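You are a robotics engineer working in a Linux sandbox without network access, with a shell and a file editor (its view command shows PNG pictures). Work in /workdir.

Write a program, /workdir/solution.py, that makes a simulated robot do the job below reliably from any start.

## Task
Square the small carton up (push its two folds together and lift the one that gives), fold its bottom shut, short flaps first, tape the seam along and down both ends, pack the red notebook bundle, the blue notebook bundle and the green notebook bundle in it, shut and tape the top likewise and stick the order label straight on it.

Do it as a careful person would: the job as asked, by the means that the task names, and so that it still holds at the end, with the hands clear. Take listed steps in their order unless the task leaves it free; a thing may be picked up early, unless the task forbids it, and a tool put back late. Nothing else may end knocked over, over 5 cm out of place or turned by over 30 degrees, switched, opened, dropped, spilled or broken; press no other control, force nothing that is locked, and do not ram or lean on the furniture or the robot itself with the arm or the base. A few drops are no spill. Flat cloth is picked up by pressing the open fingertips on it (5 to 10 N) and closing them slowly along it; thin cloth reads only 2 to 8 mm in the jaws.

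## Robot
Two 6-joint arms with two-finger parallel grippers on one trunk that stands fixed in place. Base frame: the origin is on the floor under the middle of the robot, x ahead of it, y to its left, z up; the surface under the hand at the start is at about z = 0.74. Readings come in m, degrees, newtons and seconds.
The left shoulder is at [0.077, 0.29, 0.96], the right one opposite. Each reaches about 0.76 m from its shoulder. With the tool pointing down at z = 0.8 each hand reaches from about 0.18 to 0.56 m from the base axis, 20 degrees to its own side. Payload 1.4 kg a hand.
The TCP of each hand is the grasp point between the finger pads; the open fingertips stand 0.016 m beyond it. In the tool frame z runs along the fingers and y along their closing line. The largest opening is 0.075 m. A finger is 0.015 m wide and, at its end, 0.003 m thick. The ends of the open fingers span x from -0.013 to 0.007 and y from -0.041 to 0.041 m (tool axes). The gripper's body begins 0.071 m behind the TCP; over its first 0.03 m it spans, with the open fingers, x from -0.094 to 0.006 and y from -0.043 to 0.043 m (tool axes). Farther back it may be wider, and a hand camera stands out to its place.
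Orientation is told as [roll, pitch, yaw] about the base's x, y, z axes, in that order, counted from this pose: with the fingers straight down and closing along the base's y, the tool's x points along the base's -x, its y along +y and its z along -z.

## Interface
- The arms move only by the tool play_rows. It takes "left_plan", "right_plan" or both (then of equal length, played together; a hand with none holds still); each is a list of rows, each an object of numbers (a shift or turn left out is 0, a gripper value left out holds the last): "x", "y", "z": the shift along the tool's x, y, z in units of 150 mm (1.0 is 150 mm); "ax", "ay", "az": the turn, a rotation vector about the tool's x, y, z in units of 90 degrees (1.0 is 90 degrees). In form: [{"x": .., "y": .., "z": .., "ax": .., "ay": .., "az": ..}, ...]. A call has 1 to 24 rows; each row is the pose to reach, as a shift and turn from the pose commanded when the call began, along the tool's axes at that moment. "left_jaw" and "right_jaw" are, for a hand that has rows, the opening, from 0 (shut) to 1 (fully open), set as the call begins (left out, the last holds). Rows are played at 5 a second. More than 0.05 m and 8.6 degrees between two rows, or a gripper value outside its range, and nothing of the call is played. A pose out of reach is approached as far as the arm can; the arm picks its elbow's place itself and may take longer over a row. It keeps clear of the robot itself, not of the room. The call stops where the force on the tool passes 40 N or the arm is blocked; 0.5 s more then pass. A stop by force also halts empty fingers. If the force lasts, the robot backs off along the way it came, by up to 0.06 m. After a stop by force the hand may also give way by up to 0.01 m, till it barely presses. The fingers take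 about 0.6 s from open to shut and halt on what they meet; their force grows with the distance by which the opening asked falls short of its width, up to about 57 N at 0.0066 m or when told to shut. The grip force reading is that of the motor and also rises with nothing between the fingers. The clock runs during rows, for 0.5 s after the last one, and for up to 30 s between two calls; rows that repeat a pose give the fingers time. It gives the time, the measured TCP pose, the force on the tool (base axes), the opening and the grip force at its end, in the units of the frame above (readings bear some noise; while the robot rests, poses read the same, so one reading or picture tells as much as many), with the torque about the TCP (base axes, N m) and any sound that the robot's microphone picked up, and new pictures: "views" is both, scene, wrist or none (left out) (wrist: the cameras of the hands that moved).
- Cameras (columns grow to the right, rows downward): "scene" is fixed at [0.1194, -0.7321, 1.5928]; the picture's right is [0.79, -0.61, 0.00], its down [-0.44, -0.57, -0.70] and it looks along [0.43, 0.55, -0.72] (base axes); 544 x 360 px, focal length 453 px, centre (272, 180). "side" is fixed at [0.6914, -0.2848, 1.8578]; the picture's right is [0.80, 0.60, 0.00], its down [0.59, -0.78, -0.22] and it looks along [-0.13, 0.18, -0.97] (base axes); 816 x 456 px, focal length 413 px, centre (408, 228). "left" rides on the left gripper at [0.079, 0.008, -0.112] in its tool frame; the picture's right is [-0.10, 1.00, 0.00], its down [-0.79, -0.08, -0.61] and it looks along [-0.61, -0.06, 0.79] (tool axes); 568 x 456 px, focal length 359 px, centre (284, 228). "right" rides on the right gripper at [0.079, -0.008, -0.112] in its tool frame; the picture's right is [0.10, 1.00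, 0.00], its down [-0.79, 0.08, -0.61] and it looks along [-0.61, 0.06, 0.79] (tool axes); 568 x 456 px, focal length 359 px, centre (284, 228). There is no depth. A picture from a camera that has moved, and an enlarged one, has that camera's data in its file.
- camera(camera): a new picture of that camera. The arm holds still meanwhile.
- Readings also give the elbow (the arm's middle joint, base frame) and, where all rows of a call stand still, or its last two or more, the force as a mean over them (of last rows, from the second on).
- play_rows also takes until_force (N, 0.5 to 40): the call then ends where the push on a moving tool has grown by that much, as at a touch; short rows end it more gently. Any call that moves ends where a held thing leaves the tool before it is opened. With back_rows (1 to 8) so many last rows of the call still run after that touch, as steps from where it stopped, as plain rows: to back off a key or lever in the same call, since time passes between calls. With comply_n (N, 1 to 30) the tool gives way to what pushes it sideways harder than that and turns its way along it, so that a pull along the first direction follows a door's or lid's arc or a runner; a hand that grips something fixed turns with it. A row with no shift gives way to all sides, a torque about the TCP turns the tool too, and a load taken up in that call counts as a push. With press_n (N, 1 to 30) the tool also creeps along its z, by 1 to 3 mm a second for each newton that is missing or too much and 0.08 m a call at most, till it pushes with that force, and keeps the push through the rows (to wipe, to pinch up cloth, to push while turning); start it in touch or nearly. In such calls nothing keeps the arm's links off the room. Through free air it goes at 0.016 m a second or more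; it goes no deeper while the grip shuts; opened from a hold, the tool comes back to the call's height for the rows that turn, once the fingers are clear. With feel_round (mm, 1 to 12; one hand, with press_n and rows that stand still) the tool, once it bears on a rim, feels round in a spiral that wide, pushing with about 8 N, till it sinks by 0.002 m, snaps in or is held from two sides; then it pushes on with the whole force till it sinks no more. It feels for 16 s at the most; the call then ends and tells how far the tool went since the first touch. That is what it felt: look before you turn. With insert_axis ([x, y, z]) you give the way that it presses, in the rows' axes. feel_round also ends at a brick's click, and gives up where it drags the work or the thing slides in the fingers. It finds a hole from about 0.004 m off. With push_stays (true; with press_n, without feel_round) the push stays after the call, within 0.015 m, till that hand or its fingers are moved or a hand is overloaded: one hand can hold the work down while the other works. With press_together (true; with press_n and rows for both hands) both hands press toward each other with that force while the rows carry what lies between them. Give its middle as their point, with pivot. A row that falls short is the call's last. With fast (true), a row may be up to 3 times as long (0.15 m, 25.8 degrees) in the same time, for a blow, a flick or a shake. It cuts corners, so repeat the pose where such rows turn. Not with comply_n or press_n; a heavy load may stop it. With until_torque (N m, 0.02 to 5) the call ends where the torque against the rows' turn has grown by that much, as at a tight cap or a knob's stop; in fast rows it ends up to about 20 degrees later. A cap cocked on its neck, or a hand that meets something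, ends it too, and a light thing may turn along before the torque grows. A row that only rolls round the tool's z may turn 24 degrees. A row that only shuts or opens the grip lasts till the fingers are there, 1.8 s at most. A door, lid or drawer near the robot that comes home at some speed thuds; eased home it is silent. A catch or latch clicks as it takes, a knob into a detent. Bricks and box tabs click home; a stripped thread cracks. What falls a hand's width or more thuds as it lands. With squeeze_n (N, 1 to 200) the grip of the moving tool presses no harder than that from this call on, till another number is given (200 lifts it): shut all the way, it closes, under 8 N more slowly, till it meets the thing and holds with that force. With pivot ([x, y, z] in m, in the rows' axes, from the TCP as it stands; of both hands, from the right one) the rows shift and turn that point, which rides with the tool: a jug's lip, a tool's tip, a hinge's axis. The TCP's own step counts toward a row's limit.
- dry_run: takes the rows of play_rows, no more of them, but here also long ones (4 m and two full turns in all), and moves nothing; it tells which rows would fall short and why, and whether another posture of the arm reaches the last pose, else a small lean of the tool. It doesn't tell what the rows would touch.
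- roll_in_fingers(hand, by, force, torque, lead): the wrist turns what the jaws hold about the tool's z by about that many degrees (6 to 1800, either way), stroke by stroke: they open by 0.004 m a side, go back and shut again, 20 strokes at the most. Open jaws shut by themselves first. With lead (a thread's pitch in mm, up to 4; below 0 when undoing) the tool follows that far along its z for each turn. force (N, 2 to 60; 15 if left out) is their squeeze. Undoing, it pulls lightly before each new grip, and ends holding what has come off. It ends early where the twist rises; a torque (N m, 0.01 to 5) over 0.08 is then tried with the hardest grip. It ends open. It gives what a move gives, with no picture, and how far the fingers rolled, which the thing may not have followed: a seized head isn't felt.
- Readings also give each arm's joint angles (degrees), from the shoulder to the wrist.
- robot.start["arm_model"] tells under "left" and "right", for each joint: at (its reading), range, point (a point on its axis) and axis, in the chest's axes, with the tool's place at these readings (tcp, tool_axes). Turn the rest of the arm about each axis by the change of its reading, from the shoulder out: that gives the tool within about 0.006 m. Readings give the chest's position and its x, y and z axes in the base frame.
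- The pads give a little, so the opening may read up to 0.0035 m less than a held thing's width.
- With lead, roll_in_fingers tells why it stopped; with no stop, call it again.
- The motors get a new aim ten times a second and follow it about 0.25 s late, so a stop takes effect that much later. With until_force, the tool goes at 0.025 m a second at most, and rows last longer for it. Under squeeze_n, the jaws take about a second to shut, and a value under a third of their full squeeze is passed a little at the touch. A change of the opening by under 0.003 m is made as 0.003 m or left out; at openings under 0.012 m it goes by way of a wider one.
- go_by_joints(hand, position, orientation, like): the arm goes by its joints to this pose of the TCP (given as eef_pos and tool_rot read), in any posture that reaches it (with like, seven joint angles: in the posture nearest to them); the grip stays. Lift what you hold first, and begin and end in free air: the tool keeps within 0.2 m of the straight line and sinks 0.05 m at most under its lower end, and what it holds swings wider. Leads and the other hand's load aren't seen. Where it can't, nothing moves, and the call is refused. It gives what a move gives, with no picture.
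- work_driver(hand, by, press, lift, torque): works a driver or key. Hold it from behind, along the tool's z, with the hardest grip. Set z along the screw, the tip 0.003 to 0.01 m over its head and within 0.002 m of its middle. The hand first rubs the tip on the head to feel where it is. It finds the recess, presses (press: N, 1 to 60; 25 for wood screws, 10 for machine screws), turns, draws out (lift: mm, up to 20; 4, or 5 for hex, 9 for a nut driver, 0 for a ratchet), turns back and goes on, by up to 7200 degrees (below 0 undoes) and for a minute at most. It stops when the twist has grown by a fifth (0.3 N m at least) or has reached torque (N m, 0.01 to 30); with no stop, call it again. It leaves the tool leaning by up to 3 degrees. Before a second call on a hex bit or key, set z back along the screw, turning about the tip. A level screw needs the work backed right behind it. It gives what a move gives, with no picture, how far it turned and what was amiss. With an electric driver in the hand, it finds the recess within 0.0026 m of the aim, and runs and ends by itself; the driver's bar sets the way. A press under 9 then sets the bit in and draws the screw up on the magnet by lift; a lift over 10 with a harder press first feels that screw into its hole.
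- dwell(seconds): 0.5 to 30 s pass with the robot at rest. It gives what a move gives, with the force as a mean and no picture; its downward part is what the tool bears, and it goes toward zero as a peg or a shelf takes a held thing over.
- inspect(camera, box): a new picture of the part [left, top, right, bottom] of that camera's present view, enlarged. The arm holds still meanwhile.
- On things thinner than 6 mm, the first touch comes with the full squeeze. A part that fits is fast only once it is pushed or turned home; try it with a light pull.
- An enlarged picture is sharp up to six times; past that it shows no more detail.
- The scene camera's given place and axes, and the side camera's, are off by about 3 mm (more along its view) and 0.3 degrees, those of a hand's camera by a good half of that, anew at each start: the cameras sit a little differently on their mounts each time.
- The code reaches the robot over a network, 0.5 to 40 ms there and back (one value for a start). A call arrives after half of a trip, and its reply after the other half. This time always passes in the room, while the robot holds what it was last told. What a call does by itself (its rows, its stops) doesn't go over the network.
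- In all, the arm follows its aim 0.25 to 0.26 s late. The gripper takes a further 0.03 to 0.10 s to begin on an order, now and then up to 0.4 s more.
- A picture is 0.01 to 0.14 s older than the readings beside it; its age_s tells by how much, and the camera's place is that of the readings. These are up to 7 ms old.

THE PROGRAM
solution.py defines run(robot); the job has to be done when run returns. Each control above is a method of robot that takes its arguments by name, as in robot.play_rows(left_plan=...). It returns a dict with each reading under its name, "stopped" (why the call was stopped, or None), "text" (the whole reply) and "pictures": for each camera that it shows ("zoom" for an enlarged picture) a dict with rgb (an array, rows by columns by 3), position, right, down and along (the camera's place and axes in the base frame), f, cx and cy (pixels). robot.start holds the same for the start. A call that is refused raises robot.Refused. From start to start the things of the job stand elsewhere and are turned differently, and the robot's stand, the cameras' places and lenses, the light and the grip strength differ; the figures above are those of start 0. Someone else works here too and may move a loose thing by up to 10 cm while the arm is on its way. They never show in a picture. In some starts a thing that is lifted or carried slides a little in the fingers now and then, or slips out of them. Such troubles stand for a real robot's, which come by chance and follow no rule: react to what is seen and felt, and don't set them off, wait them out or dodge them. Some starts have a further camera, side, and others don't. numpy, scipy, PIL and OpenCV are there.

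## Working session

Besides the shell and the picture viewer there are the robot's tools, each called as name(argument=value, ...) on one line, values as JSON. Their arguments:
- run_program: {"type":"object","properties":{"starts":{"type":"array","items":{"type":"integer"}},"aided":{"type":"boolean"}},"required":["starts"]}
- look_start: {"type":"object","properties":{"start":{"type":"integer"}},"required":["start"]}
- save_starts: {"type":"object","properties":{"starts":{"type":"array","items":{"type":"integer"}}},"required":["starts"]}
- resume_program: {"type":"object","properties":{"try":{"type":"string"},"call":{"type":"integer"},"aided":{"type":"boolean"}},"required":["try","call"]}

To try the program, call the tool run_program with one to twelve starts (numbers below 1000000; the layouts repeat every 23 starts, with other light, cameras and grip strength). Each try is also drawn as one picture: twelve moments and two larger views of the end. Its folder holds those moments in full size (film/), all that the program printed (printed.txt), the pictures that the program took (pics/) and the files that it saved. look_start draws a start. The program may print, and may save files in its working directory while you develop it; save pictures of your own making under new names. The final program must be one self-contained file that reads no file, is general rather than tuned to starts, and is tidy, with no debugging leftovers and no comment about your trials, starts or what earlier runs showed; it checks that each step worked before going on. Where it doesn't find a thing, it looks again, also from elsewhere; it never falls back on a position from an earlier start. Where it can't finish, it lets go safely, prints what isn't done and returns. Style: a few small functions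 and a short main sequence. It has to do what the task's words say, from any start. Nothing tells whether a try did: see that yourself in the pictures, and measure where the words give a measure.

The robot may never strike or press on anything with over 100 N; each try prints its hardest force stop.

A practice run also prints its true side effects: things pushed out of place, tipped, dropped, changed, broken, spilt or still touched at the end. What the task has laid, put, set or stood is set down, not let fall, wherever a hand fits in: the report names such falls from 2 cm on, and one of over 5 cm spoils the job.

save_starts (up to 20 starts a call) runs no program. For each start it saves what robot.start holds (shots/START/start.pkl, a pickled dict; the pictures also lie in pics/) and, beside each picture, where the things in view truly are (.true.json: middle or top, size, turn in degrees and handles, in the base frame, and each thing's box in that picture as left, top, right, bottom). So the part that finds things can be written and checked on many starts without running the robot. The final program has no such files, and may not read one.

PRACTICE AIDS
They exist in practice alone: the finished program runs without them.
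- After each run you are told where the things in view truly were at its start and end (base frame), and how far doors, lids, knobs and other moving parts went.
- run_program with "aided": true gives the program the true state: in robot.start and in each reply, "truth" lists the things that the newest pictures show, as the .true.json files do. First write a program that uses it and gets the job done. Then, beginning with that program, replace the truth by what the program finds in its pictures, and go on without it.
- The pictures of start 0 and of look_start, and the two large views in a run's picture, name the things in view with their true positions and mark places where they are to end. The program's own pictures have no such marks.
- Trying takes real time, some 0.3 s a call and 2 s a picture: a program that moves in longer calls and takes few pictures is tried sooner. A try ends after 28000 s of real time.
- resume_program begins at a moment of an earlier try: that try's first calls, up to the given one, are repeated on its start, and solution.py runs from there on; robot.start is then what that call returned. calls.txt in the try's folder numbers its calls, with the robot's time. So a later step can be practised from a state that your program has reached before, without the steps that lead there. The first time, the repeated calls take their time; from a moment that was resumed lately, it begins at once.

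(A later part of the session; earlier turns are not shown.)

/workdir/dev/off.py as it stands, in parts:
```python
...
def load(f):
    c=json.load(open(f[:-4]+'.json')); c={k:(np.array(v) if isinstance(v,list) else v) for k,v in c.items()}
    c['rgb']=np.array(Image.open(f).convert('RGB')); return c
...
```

```bash
cd /workdir && cat src/1_core.py; cat dev/h.py | head -60
```

```text
"""Makes up a small carton, packs three notebook bundles in it, tapes it shut and labels it.

Lengths are in metres, angles in degrees and forces in newtons.
"""
import re
from collections import namedtuple
from contextlib import contextmanager, suppress
from functools import partial
from itertools import product, starmap

import cv2
import numpy as np
from scipy import ndimage
from scipy.optimize import least_squares, lsq_linear
from scipy.spatial.transform import Rotation

X, Y, Z = np.eye(3)
ZERO = np.zeros(3)
SIDE = {"left": 1, "right": -1}
TABLE = 0.74
FINGERTIP = 0.014 * Z
WIDE = 0.075


class Failed(Exception):
    """A step did not work."""


class Slipped(Failed):
    """What a hand carried has left its fingers."""


# ---------------------------------------------------------------- geometry

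def sin(angle):
    return np.sin(np.radians(angle))


def cos(angle):
    return np.cos(np.radians(angle))


def norm(v):
    return np.linalg.norm(v, axis=-1)


def unit(v):
    return np.asarray(v, float) / norm(v)


def heading(v):
    return np.degrees(np.arctan2(v[1], v[0]))


def wrap(angle, period=360):
    return (angle + period / 2) % period - period / 2


def rot(axis, angle):
    return cv2.Rodrigues(np.radians(angle) * axis)[0]


def rotvec(R):
    return Rotation.from_matrix(R).as_rotvec(degrees=True)


def axes(z, x):
    """Axes with the given z, and x as near to the given one as can be."""
    y = unit(np.cross(z, x))
    return np.column_stack([np.cross(y, unit(z)), y, unit(z)])


def pointing(roll=0.0, pitch=0.0, yaw=0.0):
    """The axes of a tool that is turned from straight down about x, then y, then z."""
    return rot(Z, yaw) @ rot(Y, pitch) @ rot(X, roll) @ np.diag([-1.0, 1.0, -1.0])


class Pose(namedtuple("Pose", "p R push", defaults=(np.eye(3), ZERO))):
    """A place and its axes; as a hand's aim, also the force that the hand is to exert there."""

    def __matmul__(self, other):
        return Pose(self.at(other.p), self.R @ other.R, self.R @ other.push)

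    def at(self, points):
        return self.p + np.asarray(points) @ self.R.T

    def local(self, points):
        return (np.asarray(points) - self.p) @ self.R

    def inverse(self):
        return Pose(self.local(ZERO), self.R.T)

    def shifted(self, by):
        return self._replace(p=self.p + np.asarray(by))

    def pushing(self, force):
        return self._replace(push=np.asarray(force, float))

    def toward(self, other, t):
        return Pose(self.p + t * (other.p - self.p), self.R @ rot(rotvec(self.R.T @ other.R), t),
                    self.push + t * (other.push - self.push))

    def steps_to(self, other, length, angle):
        return max(norm(other.p - self.p) / length, norm(rotvec(self.R.T @ other.R)) / angle)

    @property
    def yaw(self):
        return heading(self.R[:, 0])


def on_table(x, y, yaw, height=0.0):
    return Pose(np.array([x, y, TABLE + height]), rot(Z, yaw))


def block(*spans):
    """The corners of a block that spans these x, y and z."""
    return np.array(list(product(*spans)), float)


def outline(corners):
    """The corners of a piece, and points on the lines between them."""
    return (corners[:, None] + 2 * corners).reshape(-1, 3) / 3


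def outside(points, corners):
    """How far points lie outside a block (below zero inside it)."""
    over = np.maximum(corners.min(0) - points, points - corners.max(0))
    return norm(np.maximum(over, 0)) + np.minimum(over.max(-1), 0)


# ---------------------------------------------------------------- arms

class Arm:
    """One arm: its kinematics, the errors of its joints and what it has last been told.

    Aims are those of its tip: the fingertip, or a point of the thing that it holds.
    """
    STIFFNESS = np.radians([50, 70, 70, 12, 9, 9])
    FRICTION_LAG = np.array([0.35, 0.55, 0.52, 0.65, 0.47, 0.37])
    PLAY = np.array([0.08, 0.08, 0.08, 0.2, 0.3, 0.3])
    JOINTS = [0, 1, 3, 4, 5, 6]
    STRAIGHT_ELBOW = 21
    USUAL = np.array([21, 36, 99, 45, 90, 21])

    def __init__(self, name, start):
        model, chest = start["arm_model"][name], np.array(start["chest position"])
        self.name = name
        self.rest, self.limits, points, hinges = (np.array(model[key], float)[self.JOINTS]
                                                  for key in ("at", "range", "point", "axis"))
        self.limits[2, 0] = self.STRAIGHT_ELBOW
        self.points, self.hinges = points + chest, hinges / norm(hinges)[:, None]
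        self.rest_tool = Pose(model["tcp"] + chest, axes(model["tool_axes"][2], model["tool_axes"][0]))
        self.error, self.shift, self.camera_shift, self.lag = np.zeros(6), ZERO, ZERO, np.zeros(6)
        self.tip, self.weight, self.weight_at, self.aim = Pose(FINGERTIP), 0.0, ZERO, self.rest_tool
        self.leftmost = np.inf
        self.read(start)
        self.rebase()

    def chain(self, q):
        """The tool's pose, and each joint's point and axis, at these joint angles."""
        link, points, hinges = Pose(self.shift), [], []
        for point, hinge, angle in zip(self.points, self.hinges, q - self.rest):
            points.append(link.at(point))
            hinges.append(link.R @ hinge)
            turn = link.R @ rot(hinge, angle)
            link = Pose(points[-1] - turn @ point, turn)
        return link @ self.rest_tool, np.array(points), np.array(hinges)

    def tool(self, q):
        return self.chain(q)[0]

    def working(self, q):
        return self.tool(q) @ self.tip

    def solve(self, aim, q):
        """Joint angles near q that reach the aim; at a joint's limit its place counts before its axes."""
        low, high = self.limits.T + self.error + [[3], [-3]]
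        weight = 0.2
        for _ in range(50):
            if np.any((q < low + 0.01) | (q > high - 0.01)):
                weight = 0.03
            tool, points, hinges = self.chain(q)
            place = tool @ self.tip
            miss = np.r_[aim.p - place.p, weight * np.radians(rotvec(aim.R @ place.R.T))]
            jacobian = np.vstack([np.cross(hinges, place.p - points).T, weight * hinges.T])
            step = lsq_linear(np.vstack([jacobian, 0.017 * np.eye(6)]), np.degrees(np.r_[miss, np.zeros(6)]),
                              (low - q, high - q), method="bvls").x
            if abs(step).max() < 0.02:
                break
            q = q + step * min(1, 12 / abs(step).max())
        return q

    def posture(self, aim):
        """Joint angles for an aim, wherever the arm is now."""
        base = heading(aim.p - self.points[0]) * self.hinges[0, 2]
        tries = [self.solve(aim, np.array([base, 20, 95, 30, 90, roll])) for roll in (0, -80, 80)]
        return min(tries, key=lambda q: round(self.working(q).steps_to(aim, 0.002, 2)))

    def strain(self, aim):
        """How far an aim is out of reach, in millimetres or degrees."""
        return self.working(self.posture(aim)).steps_to(aim, 0.001, 1)

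    def overhang(self, aim):
        """How much farther to the left the hand is at an aim than it may go."""
        return (aim @ self.tip.inverse()).at(np.vstack(hand_parts(WIDE)))[:, 1].max() - self.leftmost

    def read(self, reply):
        self.reading = Pose(np.array(reply[self.name + "_eef_pos"]), pointing(*reply[self.name + "_tool_rot"]))
        self.motors = np.array(reply[self.name + "_joint angles"])[self.JOINTS]
        self.q = self.motors + self.error + self.flex(self.motors, self.aim.push)
        self.width = reply[self.name + "_width"]
        self.force = np.array(reply[self.name + "_force"])

    def rebase(self):
        """After a stop, the robot counts rows from about where the hand is."""
        self.told_q, self.aim_q, self.aim = self.motors, self.q, self.now
        self.trim, self.adrift = np.zeros(6), True

    def correct(self, error, miss, camera_shift):
        """Takes on the errors of the joints, of the tool's place over the table and of the camera's mount."""
        self.q, self.aim_q = self.q + error - self.error, self.aim_q + error - self.error
        self.shift = miss + self.tool(self.USUAL).p - self.tool(self.USUAL + error + self.flex(self.USUAL, ZERO)).p
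        self.error, self.camera_shift = error, camera_shift
        self.aim = self.working(self.aim_q)

    @property
    def now(self):
        return self.working(self.q)

    def carry(self, weight=0.0, weight_at=ZERO, tip=Pose(FINGERTIP)):
        """Says what the hand holds, in the tool's axes; without arguments, nothing."""
        self.weight, self.weight_at, self.tip, self.trim = weight, weight_at, tip, np.zeros(6)
        self.aim = self.working(self.aim_q)

    def lead(self, q, push, own_weight=0.0):
        """How far ahead of q the soft joints have to be told, to bear their load and to push."""
        tool, points, hinges = self.chain(q)
        loads = ((self.tip.p, push), (self.weight_at, self.weight * Z), ((-0.03, 0, -0.1), own_weight * Z))
        return sum(np.cross(hinges, tool.at(at) - points) @ force for at, force in loads) / self.STIFFNESS

    def flex(self, q, push):
        """How far the gears give beyond what the motors read, by bending and by their play."""
        lead = self.lead(q, push, own_weight=7.0)
        return -0.05 * lead - self.PLAY * np.tanh(3 * lead * self.STIFFNESS)

    def orders(self, aims):
        """For each aim: itself, its joint angles, the lag by friction and the joint angles to ask for."""
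        q, lag = self.aim_q, self.lag
        for aim in aims:
            before, q = q, self.solve(aim, q)
            if self.working(q).steps_to(aim, 0.008, 45) > 1:
                raise Failed(f"the {self.name} hand cannot reach {aim.p.round(2)}")
            lag = np.clip(lag + 4 * (q - before), -self.FRICTION_LAG, self.FRICTION_LAG)
            asked = q - self.error - self.flex(q, aim.push) + lag + self.trim + self.lead(q, aim.push)
            yield aim, q, lag, np.clip(asked, self.limits[:, 0] + 1.5, self.limits[:, 1] - 1.5)

    def row(self, asked):
        change = self.tool(self.told_q).inverse() @ self.tool(asked)
        values = np.r_[change.p / 0.15, rotvec(change.R) / 90]
        return dict(zip(("x", "y", "z", "ax", "ay", "az"), values.tolist()))


class Hands:
    """Moves the two arms."""

    def __init__(self, robot):
        self.robot = robot
        self.left, self.right = Arm("left", robot.start), Arm("right", robot.start)
        self.heard = ""

    def __getitem__(self, name):
        return getattr(self, name)

    def go(self, left=None, right=None, step=0.03, wait=0, left_jaw=None, right_jaw=None, **options):
        """Moves through an aim or a list of aims a hand; jaws are openings. False if it was stopped."""
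        ways = {arm: [arm.aim] + ([way] if isinstance(way, Pose) else list(way))
                for arm, way in ((self.left, left), (self.right, right)) if way is not None}
        aims = {arm: [] for arm in ways}
        for k in range(1, min(map(len, ways.values()))):
            count = int(max(max(way[k - 1].steps_to(way[k], step, 7), norm(way[k].push - way[k - 1].push) / 2.5)
                            for way in ways.values()) * 0.999) + 1
            for arm, way in ways.items():
                aims[arm] += [way[k - 1].toward(way[k], (i + 1) / count) for i in range(count)]
        jaws = {"left_jaw": left_jaw, "right_jaw": right_jaw}
        options.update({key: float(width / WIDE) for key, width in jaws.items() if width is not None})
        orders = {arm: list(arm.orders(way + way[-1:] * wait)) for arm, way in aims.items()}
        for _ in range(60):
            orders = self.subdivide(orders)
            played = self.play({arm: rows[:24] for arm, rows in orders.items()}, options)
            if played is None:
                return False
            orders = {arm: rows[played:] for arm, rows in orders.items()}
            if not all(orders.values()):
                return True
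        raise Failed("an arm cannot go the way that it should")

    @staticmethod
    def subdivide(orders):
        """Puts in more rows where the step between two is longer than the robot takes."""
        rows, last = {arm: [] for arm in orders}, {arm: arm.told_q for arm in orders}
        for together in zip(*orders.values()):
            count = int(max(arm.tool(last[arm]).steps_to(arm.tool(order[3]), 0.044, 7.7)
                            for arm, order in zip(orders, together))) + 1
            for arm, order in zip(orders, together):
                rows[arm] += [(*order[:3], q) for q in np.linspace(last[arm], order[3], count + 1)[1:]]
                last[arm] = order[3]
        return rows

    def play(self, orders, options):
        """Tells how many rows are done; nothing if the arms cannot go on."""
        plans = {arm.name + "_plan": [arm.row(order[3]) for order in rows] for arm, rows in orders.items()}
        reply = self.robot.play_rows(**plans, **options)
        self.heard += reply.get("heard") or ""
        short = re.search(r"out of reach.*?rows? (\d+)", reply["text"])
        for arm, rows in orders.items():
            played = int(short[1]) if short else len(rows)
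            arm.aim, arm.aim_q, arm.lag, arm.told_q = rows[played - 1]
            arm.adrift |= bool(short)
        for arm in (self.left, self.right):
            arm.read(reply)
            if reply["stopped"]:
                arm.rebase()
            elif re.search(arm.name + " hand out of reach.*would meet", reply["text"]):
                arm.told_q = arm.told_q + arm.q - arm.aim_q
        for arm in orders:
            if arm.weight and arm.width < 0.008:
                arm.carry()
                raise Slipped(f"something slipped out of the {arm.name} hand")
        stop = re.search(r"stopped in row (\d+)", reply["text"])
        if not stop:
            return played
        if "left the tool" in reply["text"]:
            return int(stop[1]) - 1

    def both(self, pairs, **options):
        return self.go(*zip(*pairs), **options)

    def swing(self, name, aim, **options):
        """Goes to an aim through free air, each joint turning evenly."""
        arm = self[name]
        goal = arm.posture(aim)
        way = np.linspace(arm.aim_q, goal, int(abs(goal - arm.aim_q).max() / 5) + 2)[1:]
        arm.trim = np.zeros(6)
        aims = [place.shifted(-max(0, arm.overhang(place)) * Y) for place in map(arm.working, way)]
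        if self.go(**{name: aims}, **{"step": 0.04, **options}) and arm.adrift:
            self.anchor(arm)

    def anchor(self, arm):
        """Tells the robot outright where a hand in free air is to be, so that its rows count from there again."""
        told = arm.tool(arm.told_q)
        angles = Rotation.from_matrix(told.R @ pointing()).as_euler("xyz", degrees=True)
        with suppress(self.robot.Refused):
            arm.read(self.robot.go_by_joints(hand=arm.name, position=(told.p - arm.shift).tolist(), orientation=angles.tolist(),
                                             like=np.insert(arm.told_q, 2, 0).tolist()))
            arm.adrift = False

    def grip(self, name, width, **options):
        """Sets the jaws where the hand is, and tells the opening that they come to."""
        self.go(**{name: self[name].aim, name + "_jaw": width}, wait=3, **options)
        return self[name].width

    def settle(self, *names):
        """In free air, takes out what these hands are still off their aims."""
        for name in 3 * names:
            arm = self[name]
            if arm.now.steps_to(arm.working(arm.aim_q), 0.0015, 1.0) > 1:
                arm.trim = arm.trim + np.clip(0.8 * (arm.aim_q - arm.q), -3, 3)
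                self.go(**{name: arm.aim})
"""h.py run t0 t1 [names...] : history of a run"""
import sys,pickle,numpy as np
np.set_printoptions(precision=3,suppress=True,linewidth=200)
H=pickle.load(open('/workdir/runs/%s/hist.pkl'%sys.argv[1],'rb'))
for t,stack,T,r in H:
    if float(sys.argv[2])<=t<=float(sys.argv[3]):
        s='%.1f %s'%(t,'>'.join(n for n in stack[1:] if n not in('go','play','both','call','steps','g'))[-34:])
        for n in sys.argv[4:]:
            if n in 'lr': h={'l':'left','r':'right'}[n]; s+=' %s%s w%.4f F%s'%(n,np.array(r[h+'_eef_pos']),r[h+'_width'],np.round(r[h+'_force']))
            elif n=='h': s+=' '+' '.join(''.join(w[0] if w != 'back' else 'k' for w in x['name'].split()[2:]) + '=%d' % x['now'] for x in sorted(T, key=lambda x: x['name']) if 'now' in x and abs(x['now']) > 2.9 and 'right wall' not in x['name'] and 'back wall' not in x['name'])
            else:
                for x in T:
                    if x['name'].endswith(n): s+=' | %s y%s t%s'%(np.array(x['centre']),x.get('yaw'),x.get('tilt'))
        print(s,r.get('heard') or '')
```

```bash
cd /workdir && python3 dev/h.py 103_start335 160 178 l r carton; ls runs/103_start335/film | head -20; python3 - <<'E'
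import pickle
H=pickle.load(open('/workdir/runs/103_start335/hist.pkl','rb'))
for t,s,T,r in H:
    if 166<t<174:
        print(t, r.get('right_joint angles'), r.get('right_elbow'), r.get('right_tool_rot'), r.get('left_joint angles'))
        print([(x['name'],x['centre']) for x in T][:12])
E
cat src/5_stage.py
```

```text
161.5 _flat>slide_flat>touch_folds>swing l[ 0.533 -0.104  0.885] w0.0000 F[-6.  5.  0.] r[ 0.332 -0.47   0.878] w0.0040 F[ 3. -3.  1.] 
162.8 p>move_flat>slide_flat>touch_folds l[ 0.534 -0.107  0.777] w0.0000 F[-4.  4.  2.] r[ 0.332 -0.47   0.768] w0.0040 F[ 0. -0.  3.] 
165.2 p>move_flat>slide_flat>touch_folds l[ 0.53  -0.111  0.76 ] w0.0000 F[-7.  8.  7.] r[ 0.34  -0.465  0.751] w0.0041 F[-0. -7.  5.] 
167.3 p>move_flat>slide_flat>touch_folds l[ 0.528 -0.115  0.762] w0.0000 F[-6.  7.  2.] r[ 0.349 -0.454  0.752] w0.0038 F[ 0. -6.  0.] 
168.2 p>move_flat>slide_flat>touch_folds l[ 0.526 -0.118  0.763] w0.0000 F[7. 1. 1.] r[ 0.348 -0.454  0.752] w0.0036 F[-2. -2.  2.] 
173.1 square_up>move_flat>slide_flat l[ 0.31  -0.046  0.768] w0.0000 F[-4.  2.  1.] r[ 0.306 -0.418  0.753] w0.0040 F[-1.  1. -0.] 
175.1 p>move_flat>slide_flat>leave_folds l[ 0.294 -0.007  0.885] w0.0000 F[ 3. -2. -3.] r[ 0.287 -0.425  0.881] w0.0040 F[-1.  1. -2.] 
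00_0s.png
01_36s.png
02_91s.png
03_129s.png
04_186s.png
05_262s.png
06_403s.png
07_555s.png
08_690s.png
09_807s.png
10_1000s.png
11_1124s.png
167.3 [-36.1, 47.0, 0.0, 97.3, 46.2, 67.3, -26.9] [0.232, -0.425, 1.14] [24.9, -0.7, -11.3] [41.3, 70.3, 0.0, 49.7, 23.8, 98.1, 37.1]


# ---------------------------------------------------------------- picking and placing

WORK_ROOM = 0.125


def clearance(job, points, ignore=None):
    """How far points keep from the robot's stand and from the things beside the carton."""
    things = [(Pose(ZERO), ROBOT_STAND), (job.label, FEEDER), (job.gun, GUN_HANDLE), (job.gun, GUN_ROLL)]
    things += [(place, BUNDLE) for colour, place in job.bundles.items() if colour != ignore]
    return min(outside(place.local(points), corners).min() for place, corners in things)


def awkwardness(job, name, aim):
    """How far an aim is out of reach or too near to things, in millimetres or degrees."""
    arm = job.hands[name]
    points = np.vstack([outline(part) for part in arm_parts(arm, arm.posture(aim), 0)[:-2]])
    return int(arm.strain(aim) + 500 * max(0, 0.04 - clearance(job, points)))


def pick(job, name, aim, opening, widths, still_there, squeeze=200):
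    """Comes down on a thing, if it is still there, and grips it; widths: the least and the most that it can measure."""
    hands = job.hands
    hands.swing(name, aim.shifted(0.12 * Z), **{name + "_jaw": opening})
    hands.go(**{name: aim.shifted(0.05 * Z)})
    hands.settle(name)
    if still_there(job.eyes.take(name)):
        hands.go(**{name: aim})
        hands.settle(name)
        if hands[name].now.p[2] - aim.p[2] < 0.012 and widths[0] < hands.grip(name, 0, squeeze_n=squeeze) < widths[1]:
            return
    log('missed', hands[name].width)
    raise Slipped(f"the {name} hand missed")


def let_go(job, name, opening=WIDE):
    """Opens a hand and lifts it clear."""
    arm = job.hands[name]
    arm.carry()
    job.hands.grip(name, opening, squeeze_n=200)
    job.hands.go(**{name: arm.aim.pushing(ZERO).shifted(np.clip(TABLE + 0.3 - arm.aim.p[2], 0, 0.12) * Z)})


def set_down(job, name, aim, opening=WIDE):
    """Lowers what a hand holds till it stands, and lets go of it."""
    hands = job.hands
    hands.go(**{name: aim.shifted(0.012 * Z)})
    hands.settle(name)
    hands[name].carry()
    hands.go(**{name: aim.shifted(-0.002 * Z)}, step=0.005, wait=1)
    let_go(job, name, opening)


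def despite_slips(job, colour, action):
    """Takes a bundle and does an action with it; begins anew where it is missed or slips out of the fingers."""
    near = job.bundles[colour].p
    for _ in range(6):
        with suppress(Slipped):
            take_bundle(job, colour, near)
            return action(job, colour)
        log('slipped')
        near = job.hands.left.now.p
        let_go(job, "left", 0.07)
    raise Failed(f"the {colour} bundle could not be held")


def bundle_grip(bundle, lean=10):
    return bundle @ Pose(np.array([-0.012, 0, -0.010]), pointing(0, -lean)) @ Pose(FINGERTIP)


def take_bundle(job, colour, near):
    """Grips a bundle across its top, the way round that suits the arm."""
    def still_there(view):
        place, sureness = fit_bundle(view, colour)
        return sureness > 0.4 and norm(place.p - bundle.p) < 0.012

    arm, bundle = job.hands.left, find_bundle(job, colour, near)
    aim = min((bundle_grip(bundle @ Pose(ZERO, rot(Z, turn))) for turn in (0, 180)),
              key=lambda aim: arm.strain(aim) + 0.02 * abs(arm.posture(aim)[5]) + 500 * max(0, arm.overhang(aim) - 0.015))
    pick(job, "left", aim, 0.07, (0.0375, 0.0495), still_there)
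    arm.carry(3.5, 0.035 * Z)


def free_place(job, colour):
    """A place for a bundle that is well on the table, out of the way and easy to reach."""
    def crowding(place):
        points, reach = place.at(outline(BUNDLE)), norm((place.p - job.hands.left.points[0])[:2])
        on_top = min(place.p[0] - job.near_edge, job.left_edge - place.p[1])
        margins = (3 * (on_top - 0.035), 0.01 - job.hands.left.overhang(bundle_grip(place)), points[:, 1].min() - WORK_ROOM + 0.02,
                   0.5 - reach, reach - 0.24, clearance(job, points, colour) - 0.015)
        return np.exp(-100 * np.array(margins)).sum()

    places = block(np.arange(0.3, 0.56, 0.015), np.arange(0.13, 0.4, 0.015), (0, -20, -45, -85))
    return min((on_table(*place, BUNDLE_HEIGHT) for place in places), key=crowding)


def move_bundle(job, colour):
    place = free_place(job, colour)
    job.hands.go(left=[job.hands.left.aim.shifted(0.12 * Z), bundle_grip(place).shifted(0.12 * Z)])
    set_down(job, "left", bundle_grip(place), 0.07)
    job.bundles[colour] = place


def make_room(job):
    """Stands the bundles clear of where the carton is made up."""
    for colour in sorted(job.bundles, key=lambda colour: -job.bundles[colour].p[1]):
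        if job.bundles[colour].at(BUNDLE)[:, 1].min() < WORK_ROOM:
            despite_slips(job, colour, move_bundle)


# ---------------------------------------------------------------- handling the tape gun

def gun_grip(back=0.195, lean=20, turn=0, depth=0.017):
    """The fingertips' aim on the gun's handle, that far back from its roller."""
    return Pose(np.array([-back, 0.0435, 0]), pointing(0, -lean) @ rot(Z, turn)) @ Pose(depth * Z)


def tail_grips(gun):
    """Aims across the rear half of the handle, whichever side of the gun is up."""
    tail = max((gun @ Pose(GUN_TAIL, rot(X, turn)) for turn in (0, 90, 180, 270)), key=lambda tail: tail.R[2, 2])
    return [tail @ Pose(ZERO, rot(X, roll) @ pointing(0, -lean) @ rot(Z, turn)) @ Pose(0.014 * Z)
            for roll, lean, turn in product((0, 15, -15), (0, 20, -20, 35, -30), (0, 180))]


def hindrance(job, aim):
    """How far the right hand at an aim is out of reach or into the table, the gun or the carton, in millimetres."""
    points = aim.at(np.vstack([outline(part) for part in hand_parts(0)[2:]]) - FINGERTIP)
    things = [(job.gun, GUN_ROLL), (job.gun, GUN_HANDLE)] + ([(job.lid, UNDER_LID)] if job.carton else [])
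    room = min(points[:, 2].min() - TABLE, *(outside(place.local(points), corners).min() for place, corners in things))
    return int(job.hands.right.strain(aim) + 1000 * max(0, 0.012 - room))


def gun_stand(job):
    """Where the gun is out of the way and can be gripped the way round that taping needs."""
    handle = np.array([max(0.28, job.near_edge - 0.04), -0.69, 0])
    yaw = heading(handle - job.hands.right.points[0]) + 78
    return on_table(*handle[:2], yaw, GUN_HEIGHT) @ Pose(-GUN_HANDLE.mean(0))


@contextmanager
def minding_gun(job):
    """Where the gun is missed or slips out of the fingers, notes where to look for it and takes the hand away."""
    try:
        yield
    except Slipped:
        log('slipped')
        job.gun = Pose(job.hands.right.reading.p - GUN_MIDDLE)
        let_go(job, "right")


def take_gun(job, aim, squeeze=200):
    def still_there(view):
        log('handle', overlap([view], [view.shows(GUN)], [draw_gun(view, job.gun)]))
        return overlap([view], [view.shows(GUN)], [draw_gun(view, job.gun)]) > 0.3

    pick(job, "right", aim, WIDE, (0.015, 0.038), still_there, squeeze)
    job.hands.right.carry(4.0, FINGERTIP + aim.local(job.gun.at(GUN_MIDDLE)))


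def carry_gun(job, grip, goal):
    take_gun(job, job.gun @ grip)
    job.hands.go(right=[(gun @ grip).shifted(0.035 * Z) for gun in (job.gun, goal)])
    set_down(job, "right", goal @ grip)
    job.gun = goal


def right_gun(job, aim):
    """Lifts the gun loosely by the end of its handle till it hangs, and lays it down on its plate."""
    hands, arm = job.hands, job.hands.right
    goal = work_place(job, 0.39, -0.55, 54).shifted(GUN_HEIGHT * Z) @ Pose(-GUN_MIDDLE)
    _, across, through = aim.R[:, 1] @ job.gun.R
    outward = unit((aim.p - arm.points[0]) * (X + Y))

    def held(ahead, height, lean, roll):
        return goal @ Pose(GUN_TAIL + [ahead, 0, height], rot(X, -roll) @ pointing(0, -lean) @ rot(Z, 180 * (across < through)))

    take_gun(job, aim, squeeze=10)
    arm.carry(4.0, tip=Pose(ZERO))
    hanging = Pose(np.r_[(arm.points[0] + 0.42 * outward)[:2], TABLE + 0.32], axes(0.3 * outward - Z, np.cross(Z, aim.R[:, 1])))
    hands.go(right=[arm.aim.shifted(0.2 * Z), hanging], step=0.015)
    hands.swing("right", held(0.14, 0.29, -15, 18))
    hands.go(right=held(0.14, 0.27, 35, 12))
    hands.go(right=[held(0.07, 0.19, 35, 3), held(0, 0.004, 10, 50 * through ** 2)], step=0.012)
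    let_go(job, "right")
    job.gun = goal


def drag_gun(job):
    """With the fingertips on its roll, pulls the gun toward the free part of the table; from its edge, it tips over."""
    hands = job.hands
    top = np.r_[job.gun.at(GUN_HUB)[:2], job.gun.at(GUN_ROLL)[:, 2].max() + 0.005]
    way, axle = work_place(job, 0.35, -0.5).p - top, job.gun.R[:, 2]
    way = unit((axle * (axle @ way) if abs(axle[2]) < 0.5 else way) * (X + Y))
    aim = min((Pose(top, pointing(0, -lean, heading(top - hands.right.points[0])) @ rot(Z, turn))
               for lean in (20, 35, 50, 65) for turn in (0, 80, -80)), key=partial(hindrance, job))
    log('drag', hindrance(job, aim))
    hands.swing("right", aim.shifted(0.08 * Z + 0.03 * way), right_jaw=0.01)
    hands.go(right=aim.shifted(0.02 * Z))
    hands.settle("right")
    hands.go(right=[aim, aim.pushing(-5 * Z), aim.shifted(0.12 * way).pushing(3 * way - 5 * Z), aim.shifted(0.12 * way + 0.1 * Z)], step=0.012)
    job.gun = job.gun.shifted(0.12 * way)


def move_gun(job, goal):
    """Takes the gun to the goal, from wherever it lies or has fallen."""
    grips = [gun_grip(*way) for way in ((0.203, 24), (0.2, 35), (0.22, 38), (0.25, 38), (0.19, 20, 180))]
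    for _ in range(8):
        gun = find_gun(job, job.gun.at(GUN_MIDDLE))
        if norm(gun.at(GUN_HANDLE) - goal.at(GUN_HANDLE)).max() < 0.025:
            return
        grip = min(grips, key=lambda grip: max(8, hindrance(job, gun @ grip), job.hands.right.strain(goal @ grip)))
        by_tail = min(tail_grips(gun), key=partial(hindrance, job))
        log('hindrance', hindrance(job, gun @ grip), hindrance(job, by_tail))
        with minding_gun(job):
            if gun.R[2, 2] > 0.98 and abs(wrap(gun.yaw - goal.yaw)) < 65 and hindrance(job, gun @ grip) < 20:
                carry_gun(job, grip, goal)
            elif hindrance(job, by_tail) < 8:
                right_gun(job, by_tail)
            else:
                drag_gun(job)
    raise Failed("the tape gun could not be put in its place")Traceback (most recent call last):
  File "<stdin>", line 6, in <module>
KeyError: 'centre'
```

View /workdir/runs/103_start335/film/04_186s.png

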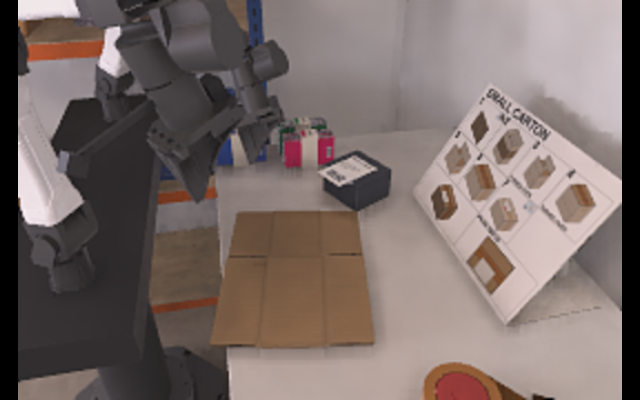

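```bash
cd /workdir && cat src/9_pack.py src/7_shut.py; cat dev/final.py
```

```text
# ---------------------------------------------------------------- packing

def stand_upright(job):
    """Tips the carton toward the robot, twice."""
    tip_over(job, Stance(SHUT, 0, lying=True), work_place(job, 0.44, -0.2), (-HALF_WIDTH, HALF_HEIGHT + FLAP), (0.126, 0, 0.144), (0, -55))
    lay_within_reach(job)
    tip_over(job, Stance(OPEN, 90), work_place(job, 0.40, -0.16), (-HALF_HEIGHT, HALF_WIDTH), (0.093, 0, 0.097), (0, -55))
    carry_by_flaps(job, work_place(job, 0.37, -0.035, inset=0.05))


def pack_bundles(job):
    rest(job, "right")
    for colour, slot in zip(BUNDLE_COLOURS, (-0.052, 0.002, 0.056)):
        despite_slips(job, colour, partial(pack, slot=slot))
    expect_carton(job, job.carton)


def pack(job, colour, slot):
    """Stands a bundle across the carton, that far from its middle."""
    hands = job.hands

    def inside(along, lift):
        return bundle_grip(job.carton @ Pose(np.array([0, along, BUNDLE_HEIGHT + 0.008 + lift])))

    hands.go(left=hands.left.aim.shifted(0.22 * Z))
    hands.swing("left", inside(0.03, 0.215))
    hands.settle("left")
    hands.go(left=[inside(0.03, 0.14), inside(slot, 0.11)], step=0.015)
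    hands.settle("left")
    set_down(job, "left", inside(slot, 0), 0.052)
    for along, lift in ((0.03, 0.17), (-0.01, 0.2)):
        hands.go(left=inside(along, lift))
        view = job.eyes.take("left")
        patches = blobs(view, view.shows(BUNDLE_COLOURS[colour]), BUNDLE_HEIGHT + 0.008)
        if np.any(norm(patches - job.carton.at(slot * Y)[:2]) < 0.05):
            del job.bundles[colour]
            return
    raise Failed(f"the {colour} bundle is not in the carton")


# ---------------------------------------------------------------- labelling

LABEL_SPOT = Pose(np.array([0.03, 0, 0.003]), rot(Z, -90))


def labelling_place(job):
    """Where the carton is clear of the hand that takes the label."""
    return work_place(job, 0.41, min(-0.25, job.label.at([-0.16, -0.1, 0])[1] - 0.18), 10)


def label_grip(label, tilt=22):
    """The aim that has the label's near end between an upper and a lower finger."""
    return label @ Pose(-0.042 * X, axes(cos(tilt) * X - sin(tilt) * Z, Y))


def label_on_feeder(job):
    place, sureness = fit_label(job.eyes.take("left"))
    log('feeder', sureness, norm(place.p - job.label.p))
    return sureness > 0.6 and norm(place.p - job.label.p) < 0.03


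def pinch_label(hands, label):
    """Grips the end of the label that stands out; backs off while the feeder's lip is between the fingers too."""
    hands.go(left=label_grip(label @ Pose(-0.04 * X)), step=0.015)
    hands.settle("left")
    for back in np.arange(0, 0.03, 0.006):
        hands.go(left=label_grip(label @ Pose(-back * X)), step=0.015)
        hands.settle("left")
        if hands.grip("left", 0) < 0.002:
            return
        log('lip', hands.left.width)
        hands.grip("left", 0.02)


def take_label(job):
    hands = job.hands
    for deeper in (0, 0.004, 0.008, 0.012):
        label = find_label(job, job.label.p)
        above = label_grip(label @ Pose(0.16 * Z - 0.04 * X))
        hands.swing("left", above, left_jaw=0.035)
        if label_on_feeder(job):
            pinch_label(hands, label @ Pose(deeper * X))
            hands.go(left=hands.left.aim.shifted(label.R @ [-0.02, 0, 0.03]), step=0.006)
            hands.go(left=above, step=0.012)
            if not label_on_feeder(job):
                return
    raise Failed("the order label does not come off its feeder")


def on_label(spot, along, force=0.0, height=0.004):
    return spot @ Pose(np.array([along, 0, height]), rot(Z, 90) @ from_end(-1, 25), -force * Z)


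def dabs(spot, places):
    return [on_label(spot, along, force, height) for along in places
            for force, height in ((0, 0.015), (0, 0.002), (7, 0.002), (7, 0.002), (0, 0.004), (0, 0.015))]


def stick_label(job, spot):
    """Lays the label on from its free end, holds it down with the right hand, lets go of it and presses it on."""
    hands = job.hands

    def laid(angle):
        return label_grip(spot @ Pose(0.097 * np.array([1 - cos(angle), 0, sin(angle)])))

    hands.swing("left", laid(38).shifted(0.05 * Z))
    hands.go(left=laid(38).shifted(0.015 * Z))
    hands.settle("left")
    hands.go(left=[laid(angle) for angle in (38, 28, 18, 7)], step=0.005)
    hands.swing("right", on_label(spot, 0.045, 0, 0.06), right_jaw=0.04)
    hands.go(right=dabs(spot, (0.045, 0.028))[:-2], step=0.008)
    hands.grip("left", 0.012)
    hands.go(left=laid(7).shifted(spot.R @ [-0.05, 0, 0.005]), step=0.004)
    hands.go(left=laid(7).shifted(spot.R @ [-0.14, 0, 0.08]))
    hands.go(right=[on_label(spot, 0.028, 0, 0.015)] + dabs(spot, (0.014, 0, -0.014, -0.028, -0.04, -0.052, 0.038, 0.052)), step=0.008)
    hands.go(right=on_label(spot, 0.06, 0, 0.08))
    log('rubbed', tr('order label'))


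def label_seen(job, spot):
    """Whether one of the last views shows a pale oblong that lies straight at the spot."""
    guesses = [*spot.p[:2], spot.yaw] + block(*[np.linspace(-0.03, 0.03, 11)] * 2, (-8, 0, 8))
    fits = [climb(partial(contrast, view, -abs(view.tint), across_rim(LABEL, (0.002, 0.005)), height=spot.p[2] - TABLE),
                  guesses, (0.003, 0.003, 2)) for view in job.views]
    log('labelled', [(round(wrap(place[2] - spot.yaw)), round(float(sureness), 2)) for place, sureness in fits])
    return any(sureness > 0.5 and abs(wrap(place[2] - spot.yaw)) < 5 for place, sureness in fits)


def label_carton(job):
    rest(job, "right")
    take_label(job)
    stick_label(job, job.lid @ LABEL_SPOT)
    find_carton(job, job.carton)
    if not label_seen(job, job.lid @ LABEL_SPOT):
        raise Failed("the order label is not straight on the carton")


# ---------------------------------------------------------------- the job

def put_gun_back(job):
    rest(job, "left")
    move_gun(job, job.gun_home)
    rest(job, "right")


def let_go_safely(job):
    """Lowers what a hand still carries till it bears on something, and takes both hands away."""
    for name in SIDE:
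        arm = job.hands[name]
        with suppress(Failed, job.hands.robot.Refused):
            if arm.weight:
                job.hands.go(**{name: Pose(np.r_[arm.aim.p[:2], TABLE + 0.01], arm.aim.R)}, step=0.005, until_force=10)
        with suppress(Failed, job.hands.robot.Refused):
            let_go(job, name)


STEPS = ((survey, "finding the things"), (make_room, "making room"), (square_up, "squaring the carton up"),
         (stand_upside_down, "standing it on its head"), (shut_flaps, "folding its bottom"), (tape_bottom, "taping its bottom"),
         (stand_upright, "standing it upright"), (pack_bundles, "packing the bundles"), (shut_flaps, "folding its top"),
         (tape_top, "taping its top"), (label_carton, "labelling it"), (put_gun_back, "putting the tape gun back"))


def run(robot):
    job = Job(robot)
    for done, (step, _) in enumerate(STEPS):
        try:
            step(job)
        except (Failed, robot.Refused) as trouble:
            let_go_safely(job)
            print(f"Stopped: {trouble}. Not done: {', '.join(what for _, what in STEPS[done:])}.")
            return
    print("The carton is packed, taped and labelled.")


# ---------------------------------------------------------------- shutting the flaps

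SHORT_HINGE, LONG_HINGE = 0.107, 0.08
BACK_FLAP_UP, LONG_FLAPS_UP = (50, 90, 25, 90), (0, 50, 0, 50)


def from_end(side, tilt, twist=0):
    """The axes of a hand that reaches in over an end of the carton, with its jaws closing across the seam."""
    return rot(Y, twist) @ axes(-cos(tilt) * Z - side * sin(tilt) * Y, side * Y)


def on_flap(hinge, outward, angle, R, force, reach=0.06):
    """The aim that pushes on the outside of a flap, which is folded in by that angle."""
    face, to_tip = sin(angle) * Z + cos(angle) * outward, cos(angle) * Z - sin(angle) * outward
    return Pose(hinge + reach * to_tip + 0.005 * face, R, -force * face)


def fold_short_flaps(job, lid, fold):
    def folded(angle, force):
        return [lid @ on_flap(side * SHORT_HINGE * Y - 0.004 * Z, side * Y, angle, from_end(side, 45), force)
                for side in SIDE.values()]

    for name, aim in zip(SIDE, folded(-40, 0)):
        job.hands.swing(name, aim.shifted(0.05 * Z), **{name + "_jaw": 0})
    job.hands.go(*folded(-20, 0), step=0.015)
    job.hands.settle(*SIDE)
    job.hands.both([folded(0, 0)] + [folded(angle, 3) for angle in np.linspace(10, fold, 8)], step=0.01)
    log('short')
    job.hands.go(*(aim.shifted(0.1 * Z) for aim in folded(80, 0)))


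def straddling(lid, twist, opening, inward, beside=0.008, height=0.0, force=0.0, tilt=55):
    """The aims at which each hand has one finger on a short flap and the other behind the back flap."""
    finger = np.array([0.078 - beside, 0, height]) + rot(Y, twist) @ X * opening / 2
    return [lid @ Pose(finger + side * (SHORT_HINGE - inward) * Y, from_end(side, tilt, twist), -force * Z) for side in SIDE.values()]


def pinching(lid, twist, opening, inward, force):
    """The aim at which the right hand has the back flap's end between its fingers."""
    return straddling(lid, twist, opening, inward, height=0.003, force=force, tilt=78)[1]


def trap_short_flaps(job, lid):
    """Holds the short flaps down and tips the back flap over them; the right hand keeps it there."""
    hands = job.hands
    hands.go(*straddling(lid, -25, WIDE, 0.045, 0.03, 0.085, tilt=45), left_jaw=WIDE, right_jaw=WIDE, wait=1)
    hands.both([straddling(lid, -25, WIDE, 0.04, 0.02, 0.05), straddling(lid, -25, WIDE, 0.045, 0.02, -0.003, 4),
                straddling(lid, -35, WIDE, 0.045, 0.014, 0, 6)], step=0.012)
    log('down')
    for twist, opening, inward in ((-40, 0.05, 0.04), (-50, 0.03, 0.035), (-55, 0.01, 0.03)):
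        hands.go(*straddling(lid, twist, opening, inward, force=7), step=0.005, left_jaw=opening, right_jaw=opening, wait=1)
    log('trap')
    hands.go(right=pinching(lid, -55, 0.01, 0.02, 4))
    log('tilt')
    hands.go(right=pinching(lid, -55, 0.004, 0.02, 4), right_jaw=0, wait=1)
    log('pinch', hands.right.width)
    hands.go(left=straddling(lid, -52, 0.03, 0.03, 0.014, force=2)[0], left_jaw=0.03, wait=1)
    log('open')
    hands.go(left=straddling(lid, -52, 0.03, 0.028, 0.034, 0.008)[0], step=0.012)
    log('up')
    hands.go(straddling(lid, -52, 0.03, -0.04, 0.034, 0.008)[0], hands.right.aim.pushing(lid.R @ [0, -1.5, -4]), step=0.015)
    log('out')


def on_front_flap(lid, x, y, z, ahead=0.0, down=0.0):
    return lid @ Pose(np.array([x, y, z]), from_end(1, 30, -35), ahead * X - down * Z)


def on_back_flap(lid, angle, force=0.0, y=-0.04):
    return lid @ on_flap(LONG_HINGE * X + y * Y, X, angle, from_end(-1, 52), force, np.interp(angle, (20, 90), (0.064, 0.053)))


def fold_front_flap(job, lid):
    """While the right hand holds the back flap, the left one presses the front flap down. Tells where the lid then is."""
    hands = job.hands

    def front(x, y, z, ahead=0.0, down=0.0):
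        return on_front_flap(lid, x, y, z, ahead, down), pinching(lid, -55, 0.004, 0.02, 0).pushing(-ahead * lid.R[:, 0])

    hands.both([front(0, 0.16, 0.1), front(-0.115, -0.01, 0.11), front(-0.115, -0.01, 0.065)], left_jaw=0)
    log('before')
    hands.both([front(-0.07, -0.01, 0.067, 2), front(-0.035, -0.01, 0.065, 3, 2), front(-0.005, -0.01, 0.048, 2.5, 3),
                front(-0.008, 0.01, 0.025, 1, 4), front(-0.025, 0.03, 0, 0, 10)], step=0.01)
    log('front')
    slid = (hands.right.now.p - hands.right.aim.p) * (X + Y)
    hands.go(right=pinching(lid, -50, 0.03, 0.02, 2), right_jaw=0.03, wait=1)
    hands.go(right=pinching(lid, -45, 0.03, -0.04, 0), step=0.015)
    log('out')
    return lid.shifted(slid)


def hold_front_flap(job, lid):
    """Presses the front flap down once more, and takes the right hand behind the back flap."""
    job.hands.swing("left", on_front_flap(lid, -0.06, 0.03, 0.13))
    job.hands.swing("right", on_back_flap(lid, 0, y=-0.14).shifted(0.08 * Z))
    job.hands.go(left=[on_front_flap(lid, -0.04, 0.03, 0.05), on_front_flap(lid, -0.025, 0.03, 0, 0, 10)], step=0.01)
    return lid


def fold_back_flap(job, lid):
    """While the left hand holds the front flap down, the right one presses the back flap down; then both let go."""
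    hands, back = job.hands, partial(on_back_flap, lid)
    hands.go(right=[back(0, y=-0.14), back(0)], right_jaw=0)
    hands.go(right=[back(angle, 4) for angle in (20, 35, 50, 65, 78)] + [back(90, 10)], step=0.008, wait=15)
    log('shut')
    hands.both([(on_front_flap(lid, -0.03, 0.03, 0.04), back(65)), (on_front_flap(lid, -0.06, 0.03, 0.07), back(30))])
    hands.go(hands.left.aim.shifted(0.06 * Z), hands.right.aim.shifted(0.06 * Z))


def shut_flaps(job):
    """Folds the upper flaps, the short ones first. The long ones spring half way back till they are taped."""
    for _ in range(4):
        if job.stance.upper == BACK_FLAP_UP:
            lid = hold_front_flap(job, job.lid)
        else:
            fold_short_flaps(job, job.lid, 93 if job.stance.lower else 112)
            trap_short_flaps(job, job.lid)
            lid = fold_front_flap(job, job.lid)
        fold_back_flap(job, lid)
        expect_carton(job, job.carton, *(job.stance._replace(upper=flaps) for flaps in (SPRUNG, BACK_FLAP_UP, LONG_FLAPS_UP)))
        if job.stance.upper == SPRUNG:
            return
    raise Failed("the flaps would not stay folded")
"""writes the final solution.py: the sources without development calls"""
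import glob,re
src=''.join(open(f).read() for f in sorted(glob.glob('/workdir/src/*.py')))
src=re.sub(r'^ +(log|mark|gunrep|gunlog)\(.*\n','',src,flags=re.M)
src=re.sub(r'^ +self\.heard .*\n','',src,flags=re.M)
compile(src,'s','exec'); open('/workdir/solution.py','w').write(src); print(src.count('\n'),'lines')
```

```bash
cd /workdir && python3 dev/final.py && cp solution.py dev/final_104.py && rm -rf dev/src_104 && cp -r src dev/src_104 && python3 -m pyflakes solution.py; diff dev/final_100.py solution.py
```

```text
1818 lines
154a155
>         self.leftmost = np.inf
201a203,206
>     def overhang(self, aim):
>         """How much farther to the left the hand is at an aim than it may go."""
>         return (aim @ self.tip.inverse()).at(np.vstack(hand_parts(WIDE)))[:, 1].max() - self.leftmost
> 
337c342,343
<         if self.go(**{name: [arm.working(q) for q in way]}, **{"step": 0.04, **options}) and arm.adrift:
---
>         aims = [place.shifted(-max(0, arm.overhang(place)) * Y) for place in map(arm.working, way)]
>         if self.go(**{name: aims}, **{"step": 0.04, **options}) and arm.adrift:
635a642
> ROOM_BY_SHELF = 0.04
827a835
>     job.hands.left.leftmost = job.left_edge + ROOM_BY_SHELF
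912c920
<               key=lambda aim: arm.strain(aim) + 0.02 * abs(arm.posture(aim)[5]))
---
>               key=lambda aim: arm.strain(aim) + 0.02 * abs(arm.posture(aim)[5]) + 500 * max(0, arm.overhang(aim) - 0.015))
922c930
<         margins = (3 * (on_top - 0.035), 0.44 - points[:, 1].max(), points[:, 1].min() - WORK_ROOM + 0.02,
---
>         margins = (3 * (on_top - 0.035), 0.01 - job.hands.left.overhang(bundle_grip(place)), points[:, 1].min() - WORK_ROOM + 0.02,
1615c1623
<     for _ in range(4):
---
>     for _ in range(8):
python3.13: No module named pyflakes
```

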